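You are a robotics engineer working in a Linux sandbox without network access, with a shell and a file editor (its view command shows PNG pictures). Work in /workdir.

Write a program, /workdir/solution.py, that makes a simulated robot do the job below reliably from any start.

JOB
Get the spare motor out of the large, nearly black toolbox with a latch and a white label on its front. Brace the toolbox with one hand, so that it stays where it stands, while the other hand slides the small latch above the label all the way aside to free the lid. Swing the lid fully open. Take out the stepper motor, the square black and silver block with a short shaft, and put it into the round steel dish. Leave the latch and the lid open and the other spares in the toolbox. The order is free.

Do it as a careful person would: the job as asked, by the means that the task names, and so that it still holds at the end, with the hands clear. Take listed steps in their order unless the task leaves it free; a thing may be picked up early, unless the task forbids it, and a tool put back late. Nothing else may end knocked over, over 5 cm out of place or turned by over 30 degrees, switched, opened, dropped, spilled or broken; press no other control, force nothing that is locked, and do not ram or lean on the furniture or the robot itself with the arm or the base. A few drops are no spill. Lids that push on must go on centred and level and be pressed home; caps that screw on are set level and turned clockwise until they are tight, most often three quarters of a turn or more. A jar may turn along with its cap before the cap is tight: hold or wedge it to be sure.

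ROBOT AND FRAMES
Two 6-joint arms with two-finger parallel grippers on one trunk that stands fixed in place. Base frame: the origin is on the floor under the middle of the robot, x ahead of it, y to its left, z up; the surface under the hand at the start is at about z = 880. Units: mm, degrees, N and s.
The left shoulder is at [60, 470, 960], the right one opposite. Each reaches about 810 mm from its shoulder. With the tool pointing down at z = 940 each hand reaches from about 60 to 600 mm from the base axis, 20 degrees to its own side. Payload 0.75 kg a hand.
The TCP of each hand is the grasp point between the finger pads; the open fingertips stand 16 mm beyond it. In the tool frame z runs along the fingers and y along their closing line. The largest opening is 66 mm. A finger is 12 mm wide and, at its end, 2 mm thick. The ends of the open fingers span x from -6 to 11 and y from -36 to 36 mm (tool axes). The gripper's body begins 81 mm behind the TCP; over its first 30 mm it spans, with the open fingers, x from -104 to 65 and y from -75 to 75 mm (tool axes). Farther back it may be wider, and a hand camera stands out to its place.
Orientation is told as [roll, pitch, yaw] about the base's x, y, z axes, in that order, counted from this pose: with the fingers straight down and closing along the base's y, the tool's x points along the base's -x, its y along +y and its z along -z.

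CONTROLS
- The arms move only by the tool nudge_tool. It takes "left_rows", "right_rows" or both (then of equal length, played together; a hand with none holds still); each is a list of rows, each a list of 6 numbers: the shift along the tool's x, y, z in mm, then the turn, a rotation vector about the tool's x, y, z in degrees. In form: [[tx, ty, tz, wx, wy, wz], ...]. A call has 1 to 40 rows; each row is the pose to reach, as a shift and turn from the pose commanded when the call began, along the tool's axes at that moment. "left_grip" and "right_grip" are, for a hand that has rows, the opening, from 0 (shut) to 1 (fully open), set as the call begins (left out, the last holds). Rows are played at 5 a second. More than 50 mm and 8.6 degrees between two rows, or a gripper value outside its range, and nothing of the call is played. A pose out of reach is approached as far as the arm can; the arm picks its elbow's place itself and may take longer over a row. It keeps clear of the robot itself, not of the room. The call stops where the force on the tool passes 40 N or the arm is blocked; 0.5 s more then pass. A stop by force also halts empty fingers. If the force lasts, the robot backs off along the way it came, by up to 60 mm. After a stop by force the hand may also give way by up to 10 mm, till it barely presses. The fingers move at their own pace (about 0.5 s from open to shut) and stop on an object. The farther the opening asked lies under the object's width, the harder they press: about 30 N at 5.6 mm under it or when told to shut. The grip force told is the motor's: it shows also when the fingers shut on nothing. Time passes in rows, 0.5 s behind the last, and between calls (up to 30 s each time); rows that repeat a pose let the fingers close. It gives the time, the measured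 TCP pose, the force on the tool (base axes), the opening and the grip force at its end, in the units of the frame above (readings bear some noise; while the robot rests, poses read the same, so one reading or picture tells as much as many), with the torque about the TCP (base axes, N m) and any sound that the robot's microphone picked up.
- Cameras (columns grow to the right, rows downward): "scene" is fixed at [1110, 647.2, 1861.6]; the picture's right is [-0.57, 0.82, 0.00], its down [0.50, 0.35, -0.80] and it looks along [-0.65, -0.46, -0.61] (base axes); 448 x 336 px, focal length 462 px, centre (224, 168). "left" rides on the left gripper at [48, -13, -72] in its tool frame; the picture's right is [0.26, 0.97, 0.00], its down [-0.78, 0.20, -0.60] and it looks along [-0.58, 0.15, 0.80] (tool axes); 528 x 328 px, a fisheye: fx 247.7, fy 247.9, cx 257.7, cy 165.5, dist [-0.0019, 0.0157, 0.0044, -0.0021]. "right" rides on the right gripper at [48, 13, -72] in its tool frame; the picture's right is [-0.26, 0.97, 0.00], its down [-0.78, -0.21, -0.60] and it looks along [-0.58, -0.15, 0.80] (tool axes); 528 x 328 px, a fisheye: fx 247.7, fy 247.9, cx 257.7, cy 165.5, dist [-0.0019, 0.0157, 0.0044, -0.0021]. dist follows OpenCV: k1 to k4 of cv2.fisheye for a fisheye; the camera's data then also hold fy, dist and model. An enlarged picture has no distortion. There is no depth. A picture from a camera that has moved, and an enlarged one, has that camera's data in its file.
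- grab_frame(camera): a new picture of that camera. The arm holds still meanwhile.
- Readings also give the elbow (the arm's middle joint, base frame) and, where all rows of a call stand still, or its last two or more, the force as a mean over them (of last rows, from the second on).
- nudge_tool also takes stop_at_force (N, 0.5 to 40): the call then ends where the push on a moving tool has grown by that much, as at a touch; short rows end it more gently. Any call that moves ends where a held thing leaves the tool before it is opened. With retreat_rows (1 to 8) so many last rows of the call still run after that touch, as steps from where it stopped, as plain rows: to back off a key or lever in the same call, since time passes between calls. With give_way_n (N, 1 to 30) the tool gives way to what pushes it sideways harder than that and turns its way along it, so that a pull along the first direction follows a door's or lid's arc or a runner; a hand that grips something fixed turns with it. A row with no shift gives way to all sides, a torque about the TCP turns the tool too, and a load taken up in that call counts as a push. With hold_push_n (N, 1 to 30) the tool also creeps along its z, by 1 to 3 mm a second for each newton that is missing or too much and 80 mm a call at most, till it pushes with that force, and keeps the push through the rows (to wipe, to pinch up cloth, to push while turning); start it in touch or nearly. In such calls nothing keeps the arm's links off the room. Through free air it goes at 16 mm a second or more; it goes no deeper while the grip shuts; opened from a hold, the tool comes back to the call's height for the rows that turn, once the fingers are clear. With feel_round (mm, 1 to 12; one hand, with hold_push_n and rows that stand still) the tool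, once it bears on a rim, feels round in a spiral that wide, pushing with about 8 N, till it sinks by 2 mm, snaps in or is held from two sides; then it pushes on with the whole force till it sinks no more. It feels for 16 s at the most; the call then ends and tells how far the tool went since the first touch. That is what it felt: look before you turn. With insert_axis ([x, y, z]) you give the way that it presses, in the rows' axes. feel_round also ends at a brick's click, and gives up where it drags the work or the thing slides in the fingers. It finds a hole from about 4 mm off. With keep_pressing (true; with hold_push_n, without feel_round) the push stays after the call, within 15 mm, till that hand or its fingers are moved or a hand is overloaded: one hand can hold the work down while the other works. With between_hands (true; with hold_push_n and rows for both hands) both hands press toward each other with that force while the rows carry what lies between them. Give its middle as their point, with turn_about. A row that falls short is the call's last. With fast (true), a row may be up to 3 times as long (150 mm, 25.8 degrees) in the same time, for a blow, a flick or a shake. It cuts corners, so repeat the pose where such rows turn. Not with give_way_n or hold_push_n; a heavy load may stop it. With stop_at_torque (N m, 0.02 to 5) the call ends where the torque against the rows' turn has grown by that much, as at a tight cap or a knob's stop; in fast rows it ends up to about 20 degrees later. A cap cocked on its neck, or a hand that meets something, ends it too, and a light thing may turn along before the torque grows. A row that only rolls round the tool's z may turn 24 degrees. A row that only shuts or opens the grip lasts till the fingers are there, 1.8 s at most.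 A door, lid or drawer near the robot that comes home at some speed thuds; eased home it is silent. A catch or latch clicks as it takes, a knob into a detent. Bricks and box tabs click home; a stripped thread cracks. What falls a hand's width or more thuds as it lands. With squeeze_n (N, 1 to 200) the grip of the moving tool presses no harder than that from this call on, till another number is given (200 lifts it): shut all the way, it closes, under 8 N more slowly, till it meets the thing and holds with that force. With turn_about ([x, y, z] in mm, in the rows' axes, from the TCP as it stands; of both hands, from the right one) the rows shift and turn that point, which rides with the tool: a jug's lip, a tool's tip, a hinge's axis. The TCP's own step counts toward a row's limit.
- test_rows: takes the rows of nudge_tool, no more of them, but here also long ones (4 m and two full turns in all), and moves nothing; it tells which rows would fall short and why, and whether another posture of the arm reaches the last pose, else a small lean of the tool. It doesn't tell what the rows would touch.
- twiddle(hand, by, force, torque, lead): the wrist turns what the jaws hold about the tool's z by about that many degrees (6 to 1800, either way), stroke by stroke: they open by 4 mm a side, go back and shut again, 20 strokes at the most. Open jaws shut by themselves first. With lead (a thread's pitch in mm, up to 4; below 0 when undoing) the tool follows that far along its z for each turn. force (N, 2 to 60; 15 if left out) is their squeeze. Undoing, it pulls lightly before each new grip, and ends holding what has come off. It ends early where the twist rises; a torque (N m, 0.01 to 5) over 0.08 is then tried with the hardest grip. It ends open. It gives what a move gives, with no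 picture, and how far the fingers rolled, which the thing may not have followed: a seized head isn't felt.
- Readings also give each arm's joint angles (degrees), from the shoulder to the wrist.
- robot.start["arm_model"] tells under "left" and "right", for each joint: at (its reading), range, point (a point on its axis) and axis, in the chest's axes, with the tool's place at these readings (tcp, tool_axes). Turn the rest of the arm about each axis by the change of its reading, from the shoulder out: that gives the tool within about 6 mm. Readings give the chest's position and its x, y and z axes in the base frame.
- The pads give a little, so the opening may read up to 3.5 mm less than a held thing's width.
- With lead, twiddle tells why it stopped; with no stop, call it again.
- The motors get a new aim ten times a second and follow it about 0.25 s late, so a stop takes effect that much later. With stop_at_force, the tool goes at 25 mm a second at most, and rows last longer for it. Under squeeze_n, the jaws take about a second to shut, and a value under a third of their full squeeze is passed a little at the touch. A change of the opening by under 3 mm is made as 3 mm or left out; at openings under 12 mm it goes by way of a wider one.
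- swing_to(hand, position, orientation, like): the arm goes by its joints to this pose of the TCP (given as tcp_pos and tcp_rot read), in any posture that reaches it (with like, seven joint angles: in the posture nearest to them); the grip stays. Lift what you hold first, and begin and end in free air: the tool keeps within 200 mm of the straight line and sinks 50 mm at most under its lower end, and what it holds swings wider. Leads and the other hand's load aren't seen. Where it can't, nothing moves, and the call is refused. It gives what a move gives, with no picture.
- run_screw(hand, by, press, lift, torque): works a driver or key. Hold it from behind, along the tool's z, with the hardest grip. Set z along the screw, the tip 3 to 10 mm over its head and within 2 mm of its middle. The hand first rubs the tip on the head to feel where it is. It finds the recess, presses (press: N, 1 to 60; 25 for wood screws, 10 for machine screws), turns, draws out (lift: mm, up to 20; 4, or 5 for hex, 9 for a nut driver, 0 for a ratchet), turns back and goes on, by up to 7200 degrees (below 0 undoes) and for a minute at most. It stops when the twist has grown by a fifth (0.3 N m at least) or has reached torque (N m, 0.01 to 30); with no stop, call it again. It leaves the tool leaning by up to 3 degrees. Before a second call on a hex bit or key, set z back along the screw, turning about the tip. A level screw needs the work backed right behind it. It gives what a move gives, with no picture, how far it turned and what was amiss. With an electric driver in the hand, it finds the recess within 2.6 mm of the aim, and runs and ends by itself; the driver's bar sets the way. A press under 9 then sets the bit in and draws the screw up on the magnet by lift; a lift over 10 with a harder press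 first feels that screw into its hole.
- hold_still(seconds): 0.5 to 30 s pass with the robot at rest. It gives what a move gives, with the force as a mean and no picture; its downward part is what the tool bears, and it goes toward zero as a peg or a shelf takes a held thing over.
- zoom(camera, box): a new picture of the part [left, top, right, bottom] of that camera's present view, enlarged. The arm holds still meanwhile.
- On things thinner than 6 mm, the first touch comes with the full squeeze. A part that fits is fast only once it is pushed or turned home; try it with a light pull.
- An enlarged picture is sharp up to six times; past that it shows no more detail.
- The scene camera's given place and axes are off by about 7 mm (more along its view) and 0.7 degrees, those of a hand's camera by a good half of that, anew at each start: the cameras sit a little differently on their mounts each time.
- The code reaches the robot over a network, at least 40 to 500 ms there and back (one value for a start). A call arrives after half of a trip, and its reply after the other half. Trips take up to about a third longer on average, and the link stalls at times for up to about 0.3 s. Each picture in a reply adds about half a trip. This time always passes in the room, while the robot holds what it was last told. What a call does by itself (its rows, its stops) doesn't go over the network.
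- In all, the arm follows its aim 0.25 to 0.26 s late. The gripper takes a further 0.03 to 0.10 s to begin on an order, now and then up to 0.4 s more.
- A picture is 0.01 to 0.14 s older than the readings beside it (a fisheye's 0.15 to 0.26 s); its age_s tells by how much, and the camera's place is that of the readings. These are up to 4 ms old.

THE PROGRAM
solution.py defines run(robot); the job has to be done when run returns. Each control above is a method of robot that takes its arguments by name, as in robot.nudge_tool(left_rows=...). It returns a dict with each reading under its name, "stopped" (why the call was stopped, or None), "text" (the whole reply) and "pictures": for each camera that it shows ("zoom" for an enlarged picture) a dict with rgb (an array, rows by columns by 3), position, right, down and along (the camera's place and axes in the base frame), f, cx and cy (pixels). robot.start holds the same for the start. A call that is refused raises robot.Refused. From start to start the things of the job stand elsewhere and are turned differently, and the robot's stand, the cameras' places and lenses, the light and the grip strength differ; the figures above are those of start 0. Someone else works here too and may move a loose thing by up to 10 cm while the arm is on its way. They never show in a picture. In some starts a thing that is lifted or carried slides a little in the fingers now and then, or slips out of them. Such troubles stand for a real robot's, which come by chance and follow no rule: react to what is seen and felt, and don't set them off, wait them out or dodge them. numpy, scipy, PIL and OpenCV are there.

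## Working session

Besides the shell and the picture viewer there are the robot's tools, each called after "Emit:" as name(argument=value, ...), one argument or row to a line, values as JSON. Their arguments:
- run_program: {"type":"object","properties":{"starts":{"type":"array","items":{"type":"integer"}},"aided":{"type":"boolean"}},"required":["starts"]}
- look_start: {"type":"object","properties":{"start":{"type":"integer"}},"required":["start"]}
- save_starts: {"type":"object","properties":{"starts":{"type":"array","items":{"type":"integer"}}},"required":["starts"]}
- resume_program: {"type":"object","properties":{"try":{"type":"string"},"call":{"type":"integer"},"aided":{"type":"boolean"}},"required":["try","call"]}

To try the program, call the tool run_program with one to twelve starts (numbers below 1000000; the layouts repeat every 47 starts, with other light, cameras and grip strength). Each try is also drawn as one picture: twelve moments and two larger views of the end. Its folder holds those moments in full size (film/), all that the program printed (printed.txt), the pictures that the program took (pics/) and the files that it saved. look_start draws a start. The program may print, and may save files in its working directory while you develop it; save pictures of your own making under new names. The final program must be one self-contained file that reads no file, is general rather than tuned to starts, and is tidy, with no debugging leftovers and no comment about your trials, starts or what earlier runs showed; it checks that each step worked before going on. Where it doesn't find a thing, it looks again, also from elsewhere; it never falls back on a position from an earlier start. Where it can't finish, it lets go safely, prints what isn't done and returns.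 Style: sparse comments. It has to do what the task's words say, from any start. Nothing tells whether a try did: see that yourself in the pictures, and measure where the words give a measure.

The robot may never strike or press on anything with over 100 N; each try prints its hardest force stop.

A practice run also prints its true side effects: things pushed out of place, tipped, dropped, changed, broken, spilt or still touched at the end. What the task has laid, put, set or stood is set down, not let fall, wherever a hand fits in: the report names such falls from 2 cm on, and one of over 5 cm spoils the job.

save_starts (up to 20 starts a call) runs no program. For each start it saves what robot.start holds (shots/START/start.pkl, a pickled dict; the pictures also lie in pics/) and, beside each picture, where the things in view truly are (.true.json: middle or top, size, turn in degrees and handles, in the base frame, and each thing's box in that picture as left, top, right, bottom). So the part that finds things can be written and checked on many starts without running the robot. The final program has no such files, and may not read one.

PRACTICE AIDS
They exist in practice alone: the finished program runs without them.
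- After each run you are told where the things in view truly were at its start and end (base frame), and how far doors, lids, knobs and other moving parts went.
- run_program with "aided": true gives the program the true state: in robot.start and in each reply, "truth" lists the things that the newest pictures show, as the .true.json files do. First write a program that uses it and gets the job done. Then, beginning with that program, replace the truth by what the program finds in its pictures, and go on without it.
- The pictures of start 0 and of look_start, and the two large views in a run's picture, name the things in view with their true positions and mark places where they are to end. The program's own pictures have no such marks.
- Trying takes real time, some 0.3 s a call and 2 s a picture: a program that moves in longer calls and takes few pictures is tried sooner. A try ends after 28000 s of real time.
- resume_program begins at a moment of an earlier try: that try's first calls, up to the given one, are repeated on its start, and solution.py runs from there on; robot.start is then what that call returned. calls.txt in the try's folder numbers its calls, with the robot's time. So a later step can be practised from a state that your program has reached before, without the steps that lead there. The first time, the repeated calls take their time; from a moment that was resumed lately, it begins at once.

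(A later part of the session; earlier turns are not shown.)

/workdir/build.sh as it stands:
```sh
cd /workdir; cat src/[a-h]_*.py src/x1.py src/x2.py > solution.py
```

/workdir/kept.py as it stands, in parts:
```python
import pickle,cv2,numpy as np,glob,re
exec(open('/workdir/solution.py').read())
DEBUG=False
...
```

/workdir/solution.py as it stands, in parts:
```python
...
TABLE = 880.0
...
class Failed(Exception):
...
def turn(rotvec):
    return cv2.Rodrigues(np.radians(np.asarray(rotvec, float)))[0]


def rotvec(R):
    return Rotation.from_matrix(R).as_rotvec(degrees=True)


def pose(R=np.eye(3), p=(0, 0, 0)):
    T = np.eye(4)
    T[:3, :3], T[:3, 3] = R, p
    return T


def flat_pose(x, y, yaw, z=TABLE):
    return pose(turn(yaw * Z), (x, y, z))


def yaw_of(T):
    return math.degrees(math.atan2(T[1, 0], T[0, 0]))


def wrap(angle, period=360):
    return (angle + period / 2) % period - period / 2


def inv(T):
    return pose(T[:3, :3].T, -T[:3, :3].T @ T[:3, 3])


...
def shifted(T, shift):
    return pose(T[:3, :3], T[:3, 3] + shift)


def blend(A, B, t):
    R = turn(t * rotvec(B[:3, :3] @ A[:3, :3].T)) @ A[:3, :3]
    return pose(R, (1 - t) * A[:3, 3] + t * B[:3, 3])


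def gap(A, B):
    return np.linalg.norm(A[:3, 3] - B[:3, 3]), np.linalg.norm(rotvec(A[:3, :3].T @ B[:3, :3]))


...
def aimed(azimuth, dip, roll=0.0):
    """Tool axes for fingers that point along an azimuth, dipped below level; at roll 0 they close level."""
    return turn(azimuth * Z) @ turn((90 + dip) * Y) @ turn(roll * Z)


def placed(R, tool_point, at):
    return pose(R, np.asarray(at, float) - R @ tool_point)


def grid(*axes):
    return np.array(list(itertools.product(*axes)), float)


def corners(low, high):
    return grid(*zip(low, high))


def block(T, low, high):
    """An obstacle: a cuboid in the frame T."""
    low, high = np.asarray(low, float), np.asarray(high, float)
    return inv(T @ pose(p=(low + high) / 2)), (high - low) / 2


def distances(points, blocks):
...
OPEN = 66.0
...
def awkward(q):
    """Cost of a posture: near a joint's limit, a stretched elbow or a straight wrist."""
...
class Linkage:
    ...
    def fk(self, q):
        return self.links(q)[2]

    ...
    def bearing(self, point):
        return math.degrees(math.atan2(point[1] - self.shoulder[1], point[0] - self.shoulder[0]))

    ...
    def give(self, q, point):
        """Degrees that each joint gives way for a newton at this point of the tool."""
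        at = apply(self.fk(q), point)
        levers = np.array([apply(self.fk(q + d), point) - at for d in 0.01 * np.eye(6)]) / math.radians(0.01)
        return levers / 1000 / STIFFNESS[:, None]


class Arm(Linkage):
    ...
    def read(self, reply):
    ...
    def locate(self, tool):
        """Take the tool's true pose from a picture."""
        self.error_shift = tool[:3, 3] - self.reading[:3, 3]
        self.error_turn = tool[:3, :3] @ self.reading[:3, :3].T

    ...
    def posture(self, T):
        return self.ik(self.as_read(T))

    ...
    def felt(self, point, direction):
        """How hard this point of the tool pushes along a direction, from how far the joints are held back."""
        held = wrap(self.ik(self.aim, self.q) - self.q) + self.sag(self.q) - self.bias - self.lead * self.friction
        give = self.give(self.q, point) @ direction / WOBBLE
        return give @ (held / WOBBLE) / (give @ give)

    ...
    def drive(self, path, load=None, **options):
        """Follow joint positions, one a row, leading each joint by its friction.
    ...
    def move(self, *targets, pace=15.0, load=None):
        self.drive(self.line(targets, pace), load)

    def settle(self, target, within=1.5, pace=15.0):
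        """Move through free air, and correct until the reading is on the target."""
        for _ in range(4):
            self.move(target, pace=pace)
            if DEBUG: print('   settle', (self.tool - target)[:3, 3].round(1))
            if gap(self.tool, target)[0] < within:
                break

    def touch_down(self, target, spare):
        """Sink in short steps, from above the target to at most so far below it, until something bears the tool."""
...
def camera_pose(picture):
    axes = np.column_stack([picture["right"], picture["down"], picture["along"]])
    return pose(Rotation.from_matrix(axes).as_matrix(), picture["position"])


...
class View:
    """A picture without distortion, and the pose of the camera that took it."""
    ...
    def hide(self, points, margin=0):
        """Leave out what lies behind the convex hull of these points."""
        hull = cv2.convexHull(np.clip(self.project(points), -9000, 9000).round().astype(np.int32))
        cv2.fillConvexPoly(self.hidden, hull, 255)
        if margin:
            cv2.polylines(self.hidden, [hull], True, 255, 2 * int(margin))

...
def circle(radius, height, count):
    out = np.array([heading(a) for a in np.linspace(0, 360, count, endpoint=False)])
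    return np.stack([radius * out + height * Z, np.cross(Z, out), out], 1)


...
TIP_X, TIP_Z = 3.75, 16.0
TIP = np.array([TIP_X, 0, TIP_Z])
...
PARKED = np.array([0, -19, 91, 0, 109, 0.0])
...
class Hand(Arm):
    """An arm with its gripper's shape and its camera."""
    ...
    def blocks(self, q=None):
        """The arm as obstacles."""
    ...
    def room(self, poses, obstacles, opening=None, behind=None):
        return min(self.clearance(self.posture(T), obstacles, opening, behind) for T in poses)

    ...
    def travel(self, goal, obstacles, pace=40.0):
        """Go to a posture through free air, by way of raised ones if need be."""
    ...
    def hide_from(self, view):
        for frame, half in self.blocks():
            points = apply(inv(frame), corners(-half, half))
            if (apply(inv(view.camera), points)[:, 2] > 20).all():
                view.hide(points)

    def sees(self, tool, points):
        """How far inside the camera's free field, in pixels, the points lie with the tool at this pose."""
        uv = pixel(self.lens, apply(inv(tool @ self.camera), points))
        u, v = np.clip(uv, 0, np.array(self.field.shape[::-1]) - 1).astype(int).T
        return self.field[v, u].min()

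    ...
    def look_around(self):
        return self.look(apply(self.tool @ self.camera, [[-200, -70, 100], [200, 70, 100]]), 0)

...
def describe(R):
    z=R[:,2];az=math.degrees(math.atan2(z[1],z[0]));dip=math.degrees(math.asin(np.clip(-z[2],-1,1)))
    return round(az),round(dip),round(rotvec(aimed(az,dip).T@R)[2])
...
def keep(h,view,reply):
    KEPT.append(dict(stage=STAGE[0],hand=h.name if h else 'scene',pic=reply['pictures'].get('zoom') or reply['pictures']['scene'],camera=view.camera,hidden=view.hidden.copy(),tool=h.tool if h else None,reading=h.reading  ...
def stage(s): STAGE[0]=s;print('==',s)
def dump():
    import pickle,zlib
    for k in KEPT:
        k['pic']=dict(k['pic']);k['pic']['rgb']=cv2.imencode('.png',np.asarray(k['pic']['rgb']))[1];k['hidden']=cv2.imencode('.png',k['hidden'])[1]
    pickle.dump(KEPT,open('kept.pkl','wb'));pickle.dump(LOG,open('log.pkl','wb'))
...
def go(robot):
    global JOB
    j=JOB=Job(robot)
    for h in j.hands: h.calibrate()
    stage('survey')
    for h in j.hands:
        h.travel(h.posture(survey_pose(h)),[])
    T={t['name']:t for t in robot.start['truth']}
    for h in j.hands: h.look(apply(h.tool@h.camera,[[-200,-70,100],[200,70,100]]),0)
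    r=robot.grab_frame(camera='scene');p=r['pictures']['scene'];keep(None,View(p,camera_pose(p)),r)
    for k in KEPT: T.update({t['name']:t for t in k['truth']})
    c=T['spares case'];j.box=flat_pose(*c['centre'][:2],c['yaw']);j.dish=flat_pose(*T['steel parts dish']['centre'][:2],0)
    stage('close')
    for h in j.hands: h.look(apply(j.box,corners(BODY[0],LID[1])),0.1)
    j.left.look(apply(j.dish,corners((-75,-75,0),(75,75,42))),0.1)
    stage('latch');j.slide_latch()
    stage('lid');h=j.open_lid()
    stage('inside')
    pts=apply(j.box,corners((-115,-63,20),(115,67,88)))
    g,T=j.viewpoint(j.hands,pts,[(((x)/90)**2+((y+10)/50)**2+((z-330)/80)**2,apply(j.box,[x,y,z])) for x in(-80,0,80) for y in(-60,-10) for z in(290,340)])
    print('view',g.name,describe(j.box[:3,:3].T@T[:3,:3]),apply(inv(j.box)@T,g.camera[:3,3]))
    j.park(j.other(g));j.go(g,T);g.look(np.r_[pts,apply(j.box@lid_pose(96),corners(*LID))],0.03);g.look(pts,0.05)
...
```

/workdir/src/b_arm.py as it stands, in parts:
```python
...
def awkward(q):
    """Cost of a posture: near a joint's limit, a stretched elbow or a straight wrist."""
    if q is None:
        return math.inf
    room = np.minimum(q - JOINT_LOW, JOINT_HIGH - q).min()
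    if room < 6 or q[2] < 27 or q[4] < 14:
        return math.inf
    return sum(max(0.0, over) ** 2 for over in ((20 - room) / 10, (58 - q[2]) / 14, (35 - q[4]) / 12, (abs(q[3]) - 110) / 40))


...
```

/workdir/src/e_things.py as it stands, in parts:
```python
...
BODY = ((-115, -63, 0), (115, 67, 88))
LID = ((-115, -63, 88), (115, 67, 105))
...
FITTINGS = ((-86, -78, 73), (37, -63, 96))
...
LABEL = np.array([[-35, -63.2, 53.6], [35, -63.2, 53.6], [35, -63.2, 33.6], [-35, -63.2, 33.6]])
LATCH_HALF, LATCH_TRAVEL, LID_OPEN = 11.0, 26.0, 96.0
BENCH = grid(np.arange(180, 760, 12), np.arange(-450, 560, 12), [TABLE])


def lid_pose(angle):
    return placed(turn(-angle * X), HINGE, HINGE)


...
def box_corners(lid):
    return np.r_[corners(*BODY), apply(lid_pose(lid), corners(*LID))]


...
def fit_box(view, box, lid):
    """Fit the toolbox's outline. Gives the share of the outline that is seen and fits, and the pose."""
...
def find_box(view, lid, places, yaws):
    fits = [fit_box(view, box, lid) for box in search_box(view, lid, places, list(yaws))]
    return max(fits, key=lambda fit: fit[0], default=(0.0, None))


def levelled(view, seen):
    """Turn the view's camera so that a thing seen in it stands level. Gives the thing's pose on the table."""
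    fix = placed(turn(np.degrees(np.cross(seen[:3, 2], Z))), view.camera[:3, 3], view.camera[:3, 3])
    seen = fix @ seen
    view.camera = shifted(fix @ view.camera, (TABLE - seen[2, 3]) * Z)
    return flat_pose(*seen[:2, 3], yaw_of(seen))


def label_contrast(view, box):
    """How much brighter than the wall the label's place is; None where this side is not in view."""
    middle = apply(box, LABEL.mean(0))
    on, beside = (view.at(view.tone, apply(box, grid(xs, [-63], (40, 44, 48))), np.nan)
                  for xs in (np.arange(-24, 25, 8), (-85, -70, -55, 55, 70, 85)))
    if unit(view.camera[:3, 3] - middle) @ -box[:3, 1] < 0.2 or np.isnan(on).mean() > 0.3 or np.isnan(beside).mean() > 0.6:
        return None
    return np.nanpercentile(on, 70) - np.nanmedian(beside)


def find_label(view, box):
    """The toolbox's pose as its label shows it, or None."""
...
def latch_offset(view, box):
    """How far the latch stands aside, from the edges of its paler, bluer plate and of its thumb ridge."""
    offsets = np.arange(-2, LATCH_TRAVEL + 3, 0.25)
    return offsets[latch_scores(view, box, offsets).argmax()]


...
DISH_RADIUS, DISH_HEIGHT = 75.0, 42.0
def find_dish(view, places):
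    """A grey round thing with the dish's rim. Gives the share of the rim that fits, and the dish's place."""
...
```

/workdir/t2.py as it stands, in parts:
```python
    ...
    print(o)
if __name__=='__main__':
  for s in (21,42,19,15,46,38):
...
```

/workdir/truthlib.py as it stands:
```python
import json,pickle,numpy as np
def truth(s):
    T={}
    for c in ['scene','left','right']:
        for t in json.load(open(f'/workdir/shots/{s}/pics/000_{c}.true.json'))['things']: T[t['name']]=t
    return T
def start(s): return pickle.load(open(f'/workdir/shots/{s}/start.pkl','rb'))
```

```bash
cd /workdir; cat > src/g_job.py <<'E'


# ---------------------------------------------------------------- the bench

LOOKOUTS = ((250, 270, 45), (200, 340, 30), (300, 200, 70), (330, 330, 50))  # camera x, y to its own side, azimuth


class Lost(Failed):
    pass


def tight(room, least, ample):
    return math.inf if room < least else 4 * max(0.0, (ample - room) / (ample - least)) ** 2


class Bench:
    """Both hands, and what is known of the things before them."""

    def __init__(self, robot):
        self.robot = robot
        self.hands = self.right, self.left = Hand(robot, "right"), Hand(robot, "left")
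        self.box = self.dish = None
        self.lid, self.setbacks, self.views = 0.0, 0, []
        self.chance = np.random.default_rng(0)

    def other(self, hand):
        return self.left if hand is self.right else self.right

    def box_blocks(self):
        if self.box is None:
            return []
        return [block(self.box, *BODY), block(self.box, *FITTINGS), block(self.box @ lid_pose(self.lid), *LID)]

    def dish_blocks(self):
        if self.dish is None:
            return []
        r = DISH_RADIUS
        return [block(self.dish @ pose(turn(a * Z)), (-r, -r / 2, 0), (r, r / 2, DISH_HEIGHT)) for a in (0, 45, 90, 135)]

    def obstacles(self, hand):
        return self.box_blocks() + self.dish_blocks() + self.other(hand).blocks()

    def cheapest(self, options, extra, what):
        """Of (cost, plan) pairs, the plan whose cost and further cost, dearer to reckon, sum least.
        After setbacks the costs are shaken, so that another way gets its turn."""
        shake = 0.7 * max(0, self.setbacks - 1)
        best = (math.inf, None)
        for cost, plan in sorted(((cost + shake * self.chance.random(), plan) for cost, plan in options), key=lambda option: option[0]):
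            if cost >= best[0]:
                break
            best = min(best, (cost + extra(plan), plan), key=lambda option: option[0])
        if DEBUG: print('plan', what, round(best[0], 1))
        if best[1] is None:
            raise Failed(f"found no way {what}")
        return best[1]

    def go(self, hand, target, pace=40.0):
        goal = hand.posture(target)
        if goal is None:
            raise Failed(f"the {hand.name} hand cannot reach")
        hand.travel(goal, self.obstacles(hand), pace)

    def park(self, hand):
        if np.abs(hand.q - PARKED).max() > 5:
            hand.travel(PARKED, self.obstacles(hand))

    def look(self, hand, points, margin):
        view = hand.look(points, margin)
        self.other(hand).hide_from(view)
        return view

    def scene_view(self):
        reply = self.robot.grab_frame(camera="scene")
        view = View(reply["pictures"]["scene"], camera_pose(reply["pictures"]["scene"]))
        for hand in self.hands:
            hand.hide_from(view)
        if DEBUG: keep(None, view, reply)
        return view

    def anchor(self, hand, view, known, seen):
        """Take the hand's true pose from where it sees a thing whose pose is known."""
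        tool = known @ inv(seen) @ hand.tool
        far, angle = gap(tool, hand.reading)
        if DEBUG: print('  anchor', hand.name, (tool - hand.tool)[:3, 3].round(1), rotvec(tool[:3, :3] @ hand.tool[:3, :3].T).round(1), round(far), round(angle))
        if far > 60 or angle > 14:
            raise Lost("a thing is no longer where it was")
        hand.locate(tool)
        view.camera = hand.tool @ hand.camera

    def calibrate(self, hand):
        for change in (0, 22, -22):
            if not hand.calibrated:
                if change:
                    hand.travel(PARKED + (change, 0, 0, 0, 0, 0), self.obstacles(hand))
                hand.calibrate()

    # ---- finding the toolbox and the dish

    def sight_box(self, view, hand, lids):
        """The toolbox as one camera has it: share of its outline that fits, pose, lid angle, best view."""
        if self.box is None or lids == [0]:
            places, yaws = BENCH, range(0, 180, 8)
        else:
            places, yaws = near(self.box, 150), yaw_of(self.box) + np.arange(-40, 41, 8)
        quality, box, lid = max(((*find_box(view, lid, places, yaws), lid) for lid in lids), key=lambda fit: fit[0])
        if quality > 0.45 and hand:
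            view = self.look(hand, apply(box, box_corners(lid)), 0.15)
            quality, box, lid = max(((*fit_box(view, box, a), a) for a in lids if abs(a - lid) < 25), key=lambda fit: fit[0])
        if DEBUG: print('  sight', hand and hand.name, round(quality, 2), lid, box is not None and (box[:3, 3].round(), round(yaw_of(box))))
        return quality, box, lid, view

    def settle_box(self, sightings):
        quality, best, lid, _ = max(sightings, key=lambda sighting: sighting[0])
        if quality < 0.65:
            return False
        boxes, label = [], 0.0
        for quality, box, _, view in sightings:
            if quality > 0.6 and gap(box, best)[0] < 80 and abs(wrap(yaw_of(box) - yaw_of(best), 180)) < 15:
                box = levelled(view, box if box[:3, 0] @ best[:3, 0] > 0 else box @ REVERSED)
                boxes.append(box)
                label += label_evidence(view, box) - label_evidence(view, box @ REVERSED)
        box = functools.reduce(lambda a, b: blend(a, b, 0.5), boxes)
        if DEBUG: print('  label', round(label, 1), len(boxes))
        if lid == 0 and abs(label) < 0.4:
            return False
        self.box, self.lid = box @ REVERSED if lid == 0 and label < 0 else box, lid
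        return True

    def sight_dish(self, view, hand):
        quality, dish = find_dish(view, BENCH[distances(BENCH, self.box_blocks()) > 45])
        if quality > 0.3 and hand:
            view = self.look(hand, apply(dish, circle(DISH_RADIUS, DISH_HEIGHT, 8)[:, 0]), 0.5)
            view.hide(apply(self.box, corners(BODY[0], LID[1])))
            quality, dish = find_dish(view, near(dish, 40, 6))
        if DEBUG: print('  dish', hand and hand.name, round(quality, 2), dish is not None and dish[:3, 3].round())
        return quality, dish

    def survey(self, lids):
        """Find the toolbox, with its lid at one of these angles, and the dish."""
        for x, y, azimuth in LOOKOUTS:
            for hand in self.hands:
                hand.locate(hand.reading)
                hand.opening = OPEN
                self.go(hand, placed(aimed(azimuth * hand.side, 62), hand.camera[:3, 3], (x, 30 - y * hand.side, 1300)))
            self.views = [(hand.look_around(), hand) for hand in self.hands]
            sightings = [self.sight_box(view, hand, lids) for view, hand in self.views]
            if not self.settle_box(sightings) and not self.settle_box(sightings + [self.sight_box(self.scene_view(), None, lids)]):
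                continue
            dishes = [self.sight_dish(view, hand) for view, hand in self.views]
            if max(quality for quality, _ in dishes) < 0.7:
                dishes.append(self.sight_dish(self.scene_view(), None))
            quality, dish = max(dishes, key=lambda fit: fit[0])
            if quality > 0.6:
                self.dish = flat_pose(*np.mean([d[:2, 3] for q, d in dishes if q > 0.55 and gap(d, dish)[0] < 70], 0), 0)
                return
        raise Failed("did not find both the toolbox and the dish")

    def viewpoint(self, hands, points, eyes):
        """A hand and its pose from which these points show; eyes are (cost, place of the camera)."""
        options = []
        for hand, (cost, eye) in itertools.product(hands, eyes):
            for aside, dip, roll in itertools.product((-40, 0, 40), (30, 45, 60, 75, 90), range(-135, 136, 45)):
                T = placed(aimed(hand.bearing(eye) + aside, dip, roll), hand.camera[:3, 3], eye)
                effort = hand.effort([T])
                if effort < math.inf:
                    options.append((cost + effort + tight(hand.sees(T, points), 2, 30) + (roll / 150) ** 2 + (aside / 80) ** 2, (hand, T)))
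        things = self.box_blocks() + self.dish_blocks()
        return self.cheapest(options, lambda plan: tight(plan[0].room([plan[1]], things), 35, 70), "to get a view")


# ---------------------------------------------------------------- latch and lid

LATCH_TIP = np.array([-1.3, OPEN / 2, TIP_Z])
LATCH_LINE = np.array([0, -68.0, 79.0])
BRACE_FORCE = 14.0


class Brace:
    """A hand that presses on the lid and meets a push from the side."""

    def __init__(self, hand):
        self.hand, self.rest, self.press, self.counter = hand, hand.q, 0.0, np.zeros(3)

    def apply(self):
        while True:
            try:
                return self.hand.drive([self.rest] * 2, self.hand.give(self.rest, TIP) @ (self.counter - self.press * Z))
            except Stopped:
                self.press -= 3
                if self.press < 5:
                    raise

    def bear_down(self):
        for self.press in (0.45 * BRACE_FORCE, 0.8 * BRACE_FORCE, BRACE_FORCE):
            self.apply()
            if DEBUG: print('   bear', self.press, self.hand.force, self.drift().round(1))
            self.rest = self.hand.q

    def drift(self):
        return apply(self.hand.fk(self.hand.q), TIP) - apply(self.hand.fk(self.rest), TIP)

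    def meet(self, push, direction):
        counter = -direction * np.clip(0.6 * push + 0.9 * max(0.0, self.drift() @ direction - 0.7), 0, 12) * (push > 0)
        if np.linalg.norm(counter - self.counter) > 1.0:
            self.counter = counter
            self.apply()


class Opener(Bench):
    def at(self, R, tool_point, box_point):
        return self.box @ placed(R, tool_point, box_point)

    def facing(self, R, box_point, distance, aside=0.0):
        """A pose that has this point of the toolbox in the camera's free field."""
        return self.at(R, np.array([48 - 0.24 * distance, aside, distance - 72]), box_point)

    def fix_on_label(self, hand, margin=0.35):
        view = hand.look(apply(self.box, np.r_[LABEL, corners((-14, -74, 73), (40, -63, 96))]), margin)
        seen = find_label(view, self.box)
        if seen is None:
            raise Lost("the label is not where it was")
        self.anchor(hand, view, self.box, seen)
        return view

    def fix_on_outline(self, hand):
        view = self.look(hand, apply(self.box, box_corners(self.lid)), 0.25)
        quality, seen = find_box(view, self.lid, near(self.box, 60, 10), yaw_of(self.box) + np.arange(-12, 13, 4))
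        if DEBUG: print('  outline', round(quality, 2))
        if quality < 0.5:
            raise Lost("the toolbox is not where it was")
        self.anchor(hand, view, self.box, seen)

    # ---- latch

    def on_latch(self, R, x, out=0.0):
        return self.at(R, LATCH_TIP, LATCH_LINE + (x, -out, 0))

    def latch_poses(self, R):
        return [self.facing(R, (5, -63, 48), 215), self.facing(R, (12, -66, 60), 150), self.on_latch(R, -28), self.on_latch(R, 18)]

    def brace_poses(self, R, spot):
        return [self.facing(R, (spot[0] / 3, 0, 70), 310), *(self.at(R, TIP, spot + rise * Z) for rise in (50, 0, -12))]

    def brace_options(self, hand):
        options = []
        for x, y in itertools.product(range(-96, 97, 24), (-42, -20, 0, 22, 46)):
            spot = np.array([x, y, LID[1][2]])
            straight = hand.bearing(apply(self.box, spot)) - yaw_of(self.box)
            for aside, dip in itertools.product((-30, 0, 30), (12, 20, 28, 36, 45, 55, 65)):
                R = aimed(straight + aside, dip)
                cost = hand.effort(self.brace_poses(R, spot))
                cost += (x / 120) ** 2 + ((y + 42) / 55) ** 2 + (aside / 45) ** 2 + ((dip - 58) / 30) ** 2
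                options.append((cost, (R, spot)))
        return [option for option in options if option[0] < math.inf]

    def plan_latch(self):
        braces = {hand: self.brace_options(hand) for hand in self.hands}
        options = []
        for hand, azimuth, dip in itertools.product(self.hands, range(29, 87, 7), (18, 25, 31, 37, 44)):
            R = aimed(azimuth, dip)
            cost = hand.effort(self.latch_poses(R)) + ((azimuth - 76) / 25) ** 2 + ((dip - 37) / 12) ** 2
            options.append((cost + min((cost for cost, _ in braces[self.other(hand)]), default=math.inf), (hand, R)))
        hand, R = self.cheapest(options, lambda plan: tight(plan[0].room(self.latch_poses(plan[1]), self.dish_blocks(), OPEN), 10, 35),
                                "to the latch")
        brace = self.other(hand)
        busy = self.dish_blocks() + [b for T in self.latch_poses(R) for b in hand.blocks(hand.posture(T))]

        def crowding(plan):
            poses = self.brace_poses(*plan)
            return tight(brace.room(poses[:3], busy, 0), 18, 45) + tight(brace.room(poses[2:3], self.box_blocks(), 0, behind=70), 8, 24)

        return hand, R, brace, *self.cheapest(braces[brace], crowding, "to brace the toolbox")

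    def push_latch(self, hand, R, brace, offset):
        """Push in short steps, harder as needed, until the latch is at its end; the bracing hand pushes back."""
        along, start = self.box[:3, 0], offset - LATCH_HALF
        hand.move(self.on_latch(R, start - 19, 14))
        hand.settle(self.on_latch(R, start - 17, 1.5), 2.0, 6)
        for back in (13, 9, 5):
            hand.move(self.on_latch(R, start - back, 0.5), pace=5)
        idle = hand.felt(LATCH_TIP, along)
        place, push, sliding, stuck = apply(inv(self.box) @ hand.tool, LATCH_TIP), 0.0, [], 0
        if DEBUG: print('  latch start', place.round(1), round(idle, 1))
        for _ in range(45):
            hand.move(self.on_latch(R, place[0] + 2.2), pace=20, load=hand.give(hand.q, LATCH_TIP) @ along * (push + 0.3))
            before, place = place, apply(inv(self.box) @ hand.tool, LATCH_TIP)
            push = max(0.1, hand.felt(LATCH_TIP, along) - idle)
            brace.meet(push, along)
            if DEBUG: print('  latch', place.round(1), round(push, 1), hand.force, 'brace', round(brace.drift() @ along, 1), round(-brace.counter @ along, 1))
            stuck = stuck + 1 if place[0] - before[0] < 0.7 else 0
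            if not stuck and place[0] > start + 5:
                sliding.append(push)
            beyond = place[0] - brace.drift() @ along - (LATCH_TRAVEL - LATCH_HALF)
            if beyond > -2.5 and stuck >= 2 and push > np.median(sliding or [0]) + 1.2 or beyond > 6 or push > 20:
                break
        for left in (0.6, 0.25):
            hand.move(self.on_latch(R, place[0] - 1), pace=20, load=hand.give(hand.q, LATCH_TIP) @ along * push * left)
            brace.meet(push * left * (left > 0.5), along)
        hand.move(self.on_latch(R, place[0] - 9, 1), self.on_latch(R, place[0] - 14, 25), pace=6)

    def slide_latch(self):
        hand, R, helper, helper_R, spot = self.plan_latch()
        if DEBUG: stage('latch'); print('latch', hand.name, describe(R), 'brace', describe(helper_R), spot)
        far, close = self.latch_poses(R)[:2]
        lookout, above, on_lid, _ = self.brace_poses(helper_R, spot)
        self.go(helper, lookout)
        self.go(hand, far)
        self.fix_on_label(hand, 0.6)
        self.fix_on_outline(helper)
        hand.move(close)
        offset = latch_offset(self.fix_on_label(hand), self.box)
        helper.opening = 0.0
        helper.move(above)
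        try:
            if not helper.touch_down(on_lid, 16):
                raise Lost("the bracing hand did not meet the lid")
            brace = Brace(helper)
            brace.bear_down()
            for _ in range(3):
                offset = latch_offset(self.fix_on_label(hand), self.box)
                if DEBUG: print('  offset', offset); stage('latched')
                if offset > LATCH_TRAVEL - 1.3:
                    break
                try:
                    self.push_latch(hand, R, brace, offset)
                finally:
                    brace.meet(0.0, X)
                    hand.move(close)
            else:
                offset = latch_offset(self.fix_on_label(hand), self.box)
        finally:
            helper.drive([helper.q] * 2, 0)
            helper.move(shifted(helper.tool, 15 * Z), above, pace=10)
            hand.move(far)
        helper.opening = OPEN
        self.park(helper)
        if offset < LATCH_TRAVEL - 2.5:
            raise Failed("the latch is not all the way aside")

    # ---- lid

    def under_lid(self, R, angle, lid_point):
        """A pose with the lower fingertip, by its corner nearest to the toolbox, at a point of the lid."""
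        tip = np.array([TIP_X + 5 * np.clip(R[1, 0] / 0.15, -1, 1), -np.sign(R[2, 1]) * OPEN / 2, TIP_Z])
        return self.at(R, tip, apply(lid_pose(angle), lid_point))

    def lid_poses(self, R, x):
        aside, label = -np.sign(R[2, 1]) * OPEN / 2, LABEL.mean(0)
        return [self.facing(R, label, 215, 1.8 * aside), self.facing(R, label, 150, 1.4 * aside), self.under_lid(R, 0, (x, -64, 82)),
                *(self.under_lid(R, angle, (x, -45, z)) for angle, z in ((22, 78), (60, 88), (LID_OPEN + 2, 88)))]

    def plan_lid(self):
        options = []
        for hand, azimuth, dip, roll, x in itertools.product(self.hands, range(34, 147, 8), (8, 14, 20, 26), (-90, 90), (-48, -60, -72)):
            R = aimed(azimuth, dip, roll)
            cost = hand.effort(self.lid_poses(R, x)) + ((azimuth - 90) / 30) ** 2 + ((dip - 18) / 10) ** 2 + ((x + 56) / 20) ** 2
            options.append((cost, (hand, R, x)))
        return self.cheapest(options, lambda plan: tight(plan[0].room(self.lid_poses(*plan[1:])[:3], self.dish_blocks(), OPEN), 8, 30),
                             "to the lid's lip")

    def open_lid(self):
        """Raise the lid by its lip, then reach under it and push it over to its stop."""
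        hand, R, x = self.plan_lid()
        if DEBUG: stage('lid'); print('lid', hand.name, describe(R), x)
        far, close = self.lid_poses(R, x)[:2]
        self.park(self.other(hand))
        self.go(hand, far)
        self.fix_on_label(hand, 0.6)
        hand.move(close)
        self.fix_on_label(hand)

        def at(angle, y, z):
            return self.under_lid(R, angle, (x, y, z))

        start = max(self.lid - 6, 0)
        try:
            hand.move(at(start, -92, 82))
            if start < 20:
                hand.settle(at(start, -73, 82), pace=8)
                hand.settle(at(start, -64, 82), pace=4)
                hand.move(*[at(angle, -64, 90) for angle in np.arange(start, 25, 2)], pace=4, load=0)
                hand.move(at(24, -66, 76), pace=6)
                start = 22
            hand.move(at(start, -45, 78), pace=6)
            hand.move(*[at(angle, -45, 88) for angle in np.arange(start + 2, 90, 3)], pace=7)
            hand.move(*[at(angle, -45, 88) for angle in (90, 92, 94, LID_OPEN, LID_OPEN + 1.5)], pace=3, load=0)
            if DEBUG: print('   lid end', apply(inv(self.box @ lid_pose(96)) @ hand.tool @ inv(at(96, -45, 88)) @ self.box @ lid_pose(96), (x, -45, 88)).round(1))
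            self.lid = LID_OPEN
        finally:
            hand.move(shifted(hand.tool, -20 * self.box[:3, 1]), shifted(hand.tool, -70 * self.box[:3, 1]), pace=10)
E
python3 - <<'E'
p='/workdir/src/e_things.py';s=open(p).read()
s=s.replace('''

def lid_pose(angle):''','''REVERSED = flat_pose(0, 4, 180, 0)


def near(T, reach, step=12):
    offsets = grid(np.arange(-reach, reach + 1, step), np.arange(-reach, reach + 1, step), [0])
    return (*T[:2, 3], TABLE) + offsets[np.linalg.norm(offsets, axis=1) <= reach + step / 2]


def lid_pose(angle):''').replace("[TABLE])\nREVERSED","[TABLE])\nREVERSED")
s=s.replace('''def label_contrast(view, box):
    """How much brighter than the wall the label's place is; None where this side is not in view."""''','''def label_evidence(view, box):
    """Above zero where the label is seen in its place, below where it should be and is not."""''')
s=s.replace('''        return None
    return np.nanpercentile(on, 70) - np.nanmedian(beside)''','''        return 0.0
    return np.nanpercentile(on, 70) - np.nanmedian(beside) - 0.55''')
open(p,'w').write(s)
E
cat > src/x2.py <<'E'
def run(robot):
    import io,contextlib,traceback
    buf=io.StringIO()
    with contextlib.redirect_stdout(buf):
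        try: go(robot)
        except Exception as e: traceback.print_exc(file=buf);err=repr(e)
        else: err='ok'
        finally: dump()
    open('out.txt','w').write(buf.getvalue());print(err)
def known():
    T={}
    for k in KEPT: T.update({t['name']:t for t in k['truth'] or []})
    return T
def check(j):
    T=known();c=T['spares case'];print('SURVEY box err',(j.box[:2,3]-c['centre'][:2]).round(),round(wrap(yaw_of(j.box)-c['yaw'])),'dish',(j.dish[:2,3]-T['steel parts dish']['centre'][:2]).round(),'lid',j.lid,T['spares case lid']['now'])
def go(robot):
    global JOB
    j=JOB=Opener(robot)
    for h in j.hands: j.calibrate(h)
    stage('survey');j.survey([0]);check(j)
    j.slide_latch()
    j.open_lid()
    stage('survey2');j.survey([96,84,66,45,24,0]);check(j)
    stage('inside')
    pts=apply(j.box,corners((-112,-60,40),(-5,64,40)))
    g,T=j.viewpoint(j.hands,pts,[((x/60)**2+(y/60)**2+((z-260)/100)**2,apply(j.box,[x-58,y,z])) for x in(-50,0,50) for y in(-90,-45,0) for z in(240,300)])
    print('view',g.name,describe(j.box[:3,:3].T@T[:3,:3]),apply(inv(j.box)@T,g.camera[:3,3]))
    j.park(j.other(g));j.go(g,T);g.look(pts,0.3)
    m=known().get('stepper motor')
    if m: g.look(np.array([m['centre']]),0)
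E
sh build.sh; cat > offl.py <<'E'
import sys,time
exec(open('/workdir/solution.py').read())
from truthlib import *
class R: pass
DEBUG=False
def job(s,cls=None):
    r=R();r.start=start(s);j=(cls or Opener)(r);T=truth(s);c=T['spares case']
    j.box=flat_pose(*c['centre'][:2],c['yaw']);j.dish=flat_pose(*T['steel parts dish']['centre'][:2],0);return j
ORDER=sorted(range(47),key=lambda s:wrap(truth(s)['spares case']['yaw']+90))
if __name__=='__main__':
  for s in map(int,sys.argv[1:]) if sys.argv[1:] else ORDER:
    j=job(s);t=time.time();o='%2d '%s
    try:
        h,Rl,b,Rb,sp=j.plan_latch();o+='%s%s e%.1f|%s%s e%.1f'%(h.name[0],describe(Rl)[:2],h.effort(j.latch_poses(Rl)),describe(Rb)[:2],sp[:2].astype(int),b.effort(j.brace_poses(Rb,sp)))
    except Failed as e: o+=str(e)
    try:
        h,Rl,x=j.plan_lid();o+='|%s%s e%.1f'%(h.name[0],describe(Rl),h.effort(j.lid_poses(Rl,x)))
    except Failed as e: o+=str(e)
    print(o.replace(', ',' '))
  print([[round(awkward(h.posture(placed(aimed(a*h.side,62),h.camera[:3,3],(x,30-y*h.side,1300)))),1) for h in j.hands] for x,y,a in LOOKOUTS])
E
time python3 offl.py 21 42 24 19 15 10 9 0 11 46 33 3 1 25 2 43 38
```

```text
21 l(78 37) e0.0|(-117 55)[ 24 -20] e0.0|l(114 20 -90) e0.1
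42 l(71 37) e0.1|(-151 55)[ 48 -20] e0.0|l(82 20 -90) e0.7
24 l(85 44) e0.2|(-148 45)[ 48 -20] e0.0|r(106 20 -90) e0.1
19 l(85 44) e0.1|(-140 45)[ 72 -20] e0.0|l(98 14 90) e0.3
15 l(78 37) e0.0|(-165 45)[ 48 -20] e0.0|l(82 20 90) e0.0
10 l(64 37) e0.2|(170 45)[ 72 -42] e0.0|r(98 14 -90) e0.0
 9 r(78 37) e0.0|(12 45)[-96 -42] e0.0|r(98 14 -90) e0.0
 0 r(78 37) e0.0|(-10 55)[-72 -20] e0.0|r(90 20 -90) e0.0
11 r(71 37) e0.0|(1 45)[-96 -42] e0.1|r(82 20 -90) e0.0
46 r(71 37) e0.2|(-15 36)[-96 -42] e0.2|r(82 14 -90) e1.0
33 r(57 37) e0.3|(-6 36)[-96 -42] e0.9|r(66 20 -90) e0.0
 3 r(85 44) e1.0|(-11 36)[-96 -42] e0.8|r(106 14 90) e0.0
 1 r(78 37) e0.0|(-58 45)[-96  22] e0.1|r(90 20 90) e0.0
25 r(78 37) e0.0|(-67 45)[-24   0] e0.1|r(90 20 90) e0.0
 2 r(78 37) e0.0|(-76 45)[-24 -20] e0.0|r(90 20 90) e0.0
43 found no way to the latch|r(66 20 90) e0.0
38 r(36 31) e0.6|(-74 45)[-24   0] e0.1|r(58 14 90) e0.2
[[0.0, 0.0], [0.0, 0.0], [inf, np.float64(0.7)], [np.float64(0.1), 0.0]]
real	0m10.877s
user	0m10.894s
sys	0m0.067s
```

```bash
cd /workdir; sed -i 's/(300, 200, 70)/(250, 230, 62)/; s/for x, y in itertools.product(range(-96, 97, 24), (-42, -20, 0, 22, 46)):/for x, y in itertools.product((-102, -75, -50, -25, 0, 25, 50, 75, 102), (-42, -20, 0, 25, 51)):/' src/g_job.py; sh build.sh; cat > t1.py <<'E'
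exec(open('offl.py').read().split("if __name__")[0])
j=job(43);h=j.left
for dip in(5,12,20,28):
    spot=np.array([-102,51,105]);R_=aimed(h.bearing(apply(j.box,spot))-yaw_of(j.box),dip)
    print(dip,[None if (q:=h.posture(T)) is None else q[[1,2,4]].round() for T in j.brace_poses(R_,spot)])
h=j.right
print([(a,d,round(e,1)) for a in range(15,87,7) for d in(18,25,31,37,44) if (e:=h.effort(j.latch_poses(aimed(a,d))))<2][-8:])
E
python3 t1.py
```

```text
5 [array([ 32., 105.,  43.]), array([53., 43.,  1.]), array([56., 47.,  8.]), array([57., 47., 10.])]
12 [array([ 26., 103.,  28.]), array([55., 36., 12.]), array([56., 42.,  4.]), array([57., 43.,  2.])]
20 [array([22., 96., 11.]), None, array([59., 31., 20.]), array([59., 33., 18.])]
28 [array([21., 85., 14.]), None, None, None]
[(50, 44, np.float64(0.1)), (57, 18, np.float64(0.0)), (57, 25, np.float64(0.0)), (57, 31, np.float64(0.2)), (57, 37, np.float64(0.4)), (57, 44, np.float64(1.0)), (64, 18, np.float64(1.5)), (64, 25, np.float64(1.8))]
```

```bash
cd /workdir; python3 - <<'E'
p='src/g_job.py';s=open(p).read()
s=s.replace("for aside, dip in itertools.product((-30, 0, 30), (12,","for aside, dip in itertools.product((-32, -16, 0, 16, 32), (12,")
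s=s.replace("*(self.at(R, TIP, spot + rise * Z) for rise in (50, 0, -12))]","*(self.at(R, TIP, spot + off) for off in (25 * Z - 30 * R[:, 2], 0, -12 * Z))]")
open(p,'w').write(s)
p='src/b_arm.py';s=open(p).read()
s=s.replace("q[2] < 27 or q[4] < 14","q[2] < 26 or q[4] < 11")
open(p,'w').write(s)
E
sh build.sh; time python3 offl.py 43 46 21
```

```text
43 r(57 31) e0.2|(-84 20)[-102   51] e6.1|r(66 20 90) e0.0
46 r(71 37) e0.2|(-1 45)[-102  -42] e0.0|r(82 14 -90) e1.0
21 l(78 37) e0.0|(-117 55)[ 25 -20] e0.0|l(114 20 -90) e0.1
[[0.0, 0.0], [0.0, 0.0], [np.float64(0.3), 0.0], [np.float64(0.1), 0.0]]
real	0m2.081s
user	0m2.193s
sys	0m0.052s
```

Emit:
run_program(
  starts=[21,42,15,46,38,43],
  aided=true,
)

```text
start 21: the program ran to its end; ended at 126 s after 98 calls; force stops 0; side effects: none; picture: runs/015_start21/film.png
truly, at the start (base frame, mm): spares case middle [419.0, -8.0, 924.0], turned 172.0 degrees; spares case latch middle [429.0, 62.0, 965.0], slid to 0.0 (shut 0.0, open 26.0); spares case lid middle [418.0, -11.0, 977.0], turned to -0.0 degrees (shut 0.0, open 96.0); steel parts dish middle [303.0, 271.0, 901.0], turned -139.0 degrees; glass wash jar middle [540.0, 570.0, 925.0], turned -90.0 degrees; frame corner middle [551.0, 257.0, 889.0], turned -90.0 degrees
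truly, at the end (base frame, mm): spares case middle [415.0, -7.0, 924.0], turned 176.0 degrees; spares case latch middle [394.0, 65.0, 965.0], slid to 26.0 (shut 0.0, open 26.0); spares case lid middle [409.0, -93.0, 1034.0], turned to 96.0 degrees (shut 0.0, open 96.0); stepper motor middle [499.0, 7.0, 912.0], turned -178.0 degrees; steel parts dish middle [303.0, 271.0, 901.0], turned -139.0 degrees; small blower housing middle [447.0, 11.0, 888.0], turned 168.0 degrees; belt idler middle [467.0, -50.0, 887.0], turned 176.0 degrees; blue test cube middle [722.0, 48.0, 890.0], turned -90.0 degrees; frame corner middle [551.0, 257.0, 889.0], turned -90.0 degrees; white test cube middle [738.0, 90.0, 890.0], turned -65.0 degrees; orange test cube middle [725.0, 135.0, 890.0], turned -40.0 degrees; braided cable middle [784.0, -117.0, 931.0]; power bank middle [782.0, -102.0, 904.0], turned -90.0 degrees
truly, parts that move: spares case latch slides from 0 (shut) to 26 (open) mm: 0 at the start, 0 to 26 on the way, 26 at the end; spares case lid turns from 0 (shut) to 96 (open) degrees: -0 at the start, -0 to 96 on the way, 96 at the end; frame corner screw turns from 0 (shut) to 1440 (open) degrees: 0 at the start, 0 to 0 on the way, 0 at the end; filament dryer dial turns from 0 (shut) to 180 (open) degrees: 0 at the start, 0 to 0 on the way, 0 at the end; printer door turns from 0 (shut) to 100 (open) degrees: 57.1 at the start, 57.1 to 57.1 on the way, 57.1 at the end
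ok

start 42: the program ran to its end; ended at 78 s after 73 calls; force stops 0; side effects: none; picture: runs/015_start42/film.png
truly, at the start (base frame, mm): spares case middle [419.0, -28.0, 924.0], turned -154.0 degrees; spares case latch middle [388.0, 36.0, 965.0], slid to 0.0 (shut 0.0, open 26.0); spares case lid middle [420.0, -30.0, 977.0], turned to -0.0 degrees (shut 0.0, open 96.0); steel parts dish middle [490.0, 182.0, 901.0], turned 89.0 degrees
truly, at the end (base frame, mm): spares case middle [411.0, -28.0, 924.0], turned -138.0 degrees; spares case latch middle [356.0, 19.0, 965.0], slid to 9.2 (shut 0.0, open 26.0); spares case lid middle [413.0, -30.0, 977.0], turned to -0.0 degrees (shut 0.0, open 96.0); steel parts dish middle [490.0, 182.0, 901.0], turned 89.0 degrees; glass wash jar middle [640.0, 420.0, 925.0], turned -90.0 degrees; frame corner middle [765.0, 250.0, 889.0], turned -90.0 degrees
truly, parts that move: spares case latch slides from 0 (shut) to 26 (open) mm: 0 at the start, 0 to 9.2 on the way, 9.2 at the end; spares case lid turns from 0 (shut) to 96 (open) degrees: -0 at the start, -0 to -0 on the way, -0 at the end; frame corner screw turns from 0 (shut) to 1440 (open) degrees: -0 at the start, -0 to -0 on the way, -0 at the end
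Lost('a thing is no longer where it was')

start 15: the program ran to its end; ended at 76 s after 63 calls; force stops 0; side effects: none; picture: runs/015_start15/film.png
truly, at the start (base frame, mm): spares case middle [384.0, -85.0, 924.0], turned -114.0 degrees; spares case latch middle [320.0, -56.0, 965.0], slid to 0.0 (shut 0.0, open 26.0); spares case lid middle [387.0, -86.0, 977.0], turned to -0.0 degrees (shut 0.0, open 96.0); steel parts dish middle [373.0, 180.0, 901.0], turned -114.0 degrees; glass wash jar middle [540.0, 420.0, 925.0], turned -90.0 degrees; wire brush middle [540.0, 640.0, 900.0], turned -87.0 degrees; frame corner middle [551.0, 304.0, 889.0], turned -90.0 degrees; empty spool middle [655.0, 485.0, 903.0], turned -82.0 degrees
truly, at the end (base frame, mm): spares case middle [385.0, -85.0, 924.0], turned -114.0 degrees; spares case latch middle [310.0, -80.0, 965.0], slid to 26.0 (shut 0.0, open 26.0); spares case lid middle [388.0, -86.0, 977.0], turned to -0.0 degrees (shut 0.0, open 96.0); steel parts dish middle [373.0, 180.0, 901.0], turned -114.0 degrees
truly, parts that move: spares case latch slides from 0 (shut) to 26 (open) mm: 0 at the start, 0 to 26 on the way, 26 at the end; spares case lid turns from 0 (shut) to 96 (open) degrees: -0 at the start, -0 to -0 on the way, -0 at the end; frame corner screw turns from 0 (shut) to 1440 (open) degrees: -0 at the start, -0 to -0 on the way, -0 at the end
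Lost('the label is not where it was')

start 46: the program ran to its end; ended at 126 s after 99 calls; force stops 0; side effects: none; picture: runs/015_start46/film.png
truly, at the start (base frame, mm): spares case middle [582.0, -105.0, 924.0], turned -64.0 degrees; spares case latch middle [518.0, -135.0, 965.0], slid to 0.0 (shut 0.0, open 26.0); spares case lid middle [584.0, -104.0, 977.0], turned to -0.0 degrees (shut 0.0, open 96.0); steel parts dish middle [403.0, 129.0, 901.0], turned 11.0 degrees; glass wash jar middle [590.0, 470.0, 925.0], turned -90.0 degrees; wire brush middle [590.0, 690.0, 900.0], turned -87.0 degrees; frame corner middle [644.0, 300.0, 889.0], turned -90.0 degrees
truly, at the end (base frame, mm): spares case middle [585.0, -105.0, 924.0], turned -67.0 degrees; spares case latch middle [530.0, -156.0, 965.0], slid to 26.0 (shut 0.0, open 26.0); spares case lid middle [664.0, -71.0, 1034.0], turned to 96.0 degrees (shut 0.0, open 96.0); stepper motor middle [533.0, -36.0, 912.0], turned -61.0 degrees; steel parts dish middle [403.0, 129.0, 901.0], turned 11.0 degrees; small blower housing middle [553.0, -84.0, 888.0], turned -75.0 degrees; belt idler middle [610.0, -69.0, 887.0], turned -67.0 degrees; belt idler middle [599.0, -39.0, 887.0], turned -67.0 degrees; belt idler middle [585.0, -6.0, 887.0], turned -67.0 degrees; blue test cube middle [772.0, -52.0, 890.0], turned -90.0 degrees; white test cube middle [788.0, -10.0, 890.0], turned -65.0 degrees; orange test cube middle [775.0, 35.0, 890.0], turned -40.0 degrees; braided cable middle [834.0, -217.0, 931.0]; power bank middle [832.0, -202.0, 904.0], turned -90.0 degrees; glass wash jar middle [590.0, 470.0, 925.0], turned -90.0 degrees; left belt tension knob middle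 [896.0, -307.0, 1170.0], turned to 180.0 degrees (shut 0.0, open 180.0)
truly, parts that move: spares case latch slides from 0 (shut) to 26 (open) mm: 0 at the start, 0 to 26 on the way, 26 at the end; spares case lid turns from 0 (shut) to 96 (open) degrees: -0 at the start, -0 to 96 on the way, 96 at the end; filament dryer dial turns from 0 (shut) to 180 (open) degrees: 0 at the start, 0 to 0 on the way, 0 at the end; printer door turns from 0 (shut) to 100 (open) degrees: 57.1 at the start, 57.1 to 57.1 on the way, 57.1 at the end; printer menu dial turns from 0 (shut) to 240 (open) degrees: 0 at the start, 0 to 0 on the way, 0 at the end; side camera turns from -40 (shut) to 40 (open) degrees: -0 at the start, -0 to -0 on the way, -0 at the end; left belt tension knob turns from 0 (shut) to 180 (open) degrees: 180 at the start, 180 to 180 on the way, 180 at the end
ok

start 38: the program ran to its end; ended at 89 s after 85 calls; force stops 1, the hardest at 40 N; side effects: none; picture: runs/015_start38/film.png
truly, at the start (base frame, mm): spares case middle [561.0, 20.0, 924.0], turned 30.0 degrees; spares case latch middle [597.0, -41.0, 965.0], slid to 0.0 (shut 0.0, open 26.0); spares case lid middle [560.0, 22.0, 977.0], turned to -0.0 degrees (shut 0.0, open 96.0); steel parts dish middle [298.0, 104.0, 901.0], turned -8.0 degrees; glass wash jar middle [540.0, 470.0, 925.0], turned -90.0 degrees; frame corner middle [506.0, 300.0, 889.0], turned -90.0 degrees; wire brush middle [540.0, 690.0, 900.0], turned -87.0 degrees; empty spool middle [655.0, 535.0, 903.0], turned -82.0 degrees
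truly, at the end (base frame, mm): spares case middle [568.0, 35.0, 924.0], turned 32.0 degrees; spares case latch middle [608.0, -24.0, 965.0], slid to 2.5 (shut 0.0, open 26.0); spares case lid middle [567.0, 37.0, 977.0], turned to -0.0 degrees (shut 0.0, open 96.0); steel parts dish middle [298.0, 104.0, 901.0], turned -8.0 degrees; blue test cube middle [722.0, -52.0, 890.0], turned -90.0 degrees; white test cube middle [738.0, -10.0, 890.0], turned -65.0 degrees; braided cable middle [784.0, -217.0, 931.0]; power bank middle [782.0, -202.0, 904.0], turned -90.0 degrees; orange test cube middle [725.0, 35.0, 890.0], turned -40.0 degrees; battery charger middle [864.0, -10.0, 901.0], turned -90.0 degrees; frame corner middle [506.0, 300.0, 889.0], turned -90.0 degrees; filament dryer cord middle [809.0, 141.0, 891.0]; tablet middle [909.0, -208.0, 885.0], turned -91.0 degrees; filament dryer plug middle [862.0, 170.0, 925.0], turned 0.0 degrees; filament dryer dial middle [754.0, 330.0, 923.0], turned to 0.0 degrees (shut 0.0, open 180.0)
truly, parts that move: spares case latch slides from 0 (shut) to 26 (open) mm: 0 at the start, 0 to 2.5 on the way, 2.5 at the end; spares case lid turns from 0 (shut) to 96 (open) degrees: -0 at the start, -0 to 0.4 on the way, -0 at the end; frame corner screw turns from 0 (shut) to 1440 (open) degrees: 0 at the start, 0 to 0 on the way, 0 at the end; filament dryer dial turns from 0 (shut) to 180 (open) degrees: 0 at the start, 0 to 0 on the way, 0 at the end; printer menu dial turns from 0 (shut) to 240 (open) degrees: 0 at the start, 0 to 0 on the way, 0 at the end; left belt tension knob turns from 0 (shut) to 180 (open) degrees: 180 at the start, 180 to 180 on the way, 180 at the end; printer door turns from 0 (shut) to 100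 (open) degrees: 57.1 at the start, 57.1 to 57.1 on the way, 57.1 at the end; side camera turns from -40 (shut) to 40 (open) degrees: -0 at the start, -0 to -0 on the way, -0 at the end
Stopped('stopped in row 5 (right hand): the force on the tool passed its limit at 40 N (the readings are from after the stop); the commanded pose is now the measured one')

start 43: the program ran to its end; ended at 30 s after 20 calls; force stops 0; side effects: none; picture: runs/015_start43/film.png
truly, at the start (base frame, mm): spares case middle [569.0, -219.0, 924.0], turned 24.0 degrees; spares case latch middle [599.0, -283.0, 965.0], slid to 0.0 (shut 0.0, open 26.0); spares case lid middle [568.0, -216.0, 977.0], turned to -0.0 degrees (shut 0.0, open 96.0); steel parts dish middle [412.0, 52.0, 901.0], turned 74.0 degrees; glass wash jar middle [540.0, 520.0, 925.0], turned -90.0 degrees; frame corner middle [551.0, 228.0, 889.0], turned -90.0 degrees; wire brush middle [540.0, 740.0, 900.0], turned -87.0 degrees
truly, at the end (base frame, mm): spares case middle [569.0, -219.0, 924.0], turned 24.0 degrees; spares case latch middle [599.0, -283.0, 965.0], slid to 0.0 (shut 0.0, open 26.0); spares case lid middle [568.0, -216.0, 977.0], turned to -0.0 degrees (shut 0.0, open 96.0); steel parts dish middle [412.0, 52.0, 901.0], turned 74.0 degrees; printer door middle [745.0, -417.0, 1053.0], turned to 54.7 degrees (shut 0.0, open 100.0); black fan duct middle [716.0, -497.0, 902.0], turned -99.0 degrees; round rubber mat middle [760.0, -396.0, 882.0], turned -90.0 degrees; nozzle box lid middle [778.0, -376.0, 894.0], turned -103.0 degrees; nozzle box middle [778.0, -376.0, 891.0], turned -103.0 degrees; printer start key middle [833.0, -404.0, 913.0], slid to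 -0.0 (shut 0.0, open 2.0); printer menu dial middle [827.0, -328.0, 907.0], turned to 0.0 degrees (shut 0.0, open 240.0); printer stop key middle [830.0, -404.0, 899.0], slid to -0.0 (shut 0.0, open 2.0); black cordless screwdriver middle [805.0, -594.0, 901.0], turned -132.0 degrees; braided cable middle [784.0, -167.0, 931.0]; printed pulley middle [660.0, -670.0, 885.0], turned -90.0 degrees; power bank middle [782.0, -152.0, 904.0], turned -90.0 degrees
truly, parts that move: spares case latch slides from 0 (shut) to 26 (open) mm: 0 at the start, 0 to 0 on the way, 0 at the end; spares case lid turns from 0 (shut) to 96 (open) degrees: -0 at the start, -0 to -0 on the way, -0 at the end; frame corner screw turns from 0 (shut) to 1440 (open) degrees: -0 at the start, -0 to -0 on the way, -0 at the end; printer door turns from 0 (shut) to 100 (open) degrees: 57.1 at the start, 54.7 to 57.1 on the way, 54.7 at the end; printer menu dial turns from 0 (shut) to 240 (open) degrees: 0 at the start, 0 to 0 on the way, 0 at the end; side camera turns from -40 (shut) to 40 (open) degrees: 0 at the start, 0 to 0 on the way, -0 at the end; print bed slides from -34 (shut) to 66 (open) mm: 0 at the start, 0 to 0.1 on the way, 0.1 at the end; bit case lid turns from 0 (shut) to 110 (open) degrees: -0 at the start, -0 to -0 on the way, -0 at the end
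Failed('the left hand cannot reach')
```

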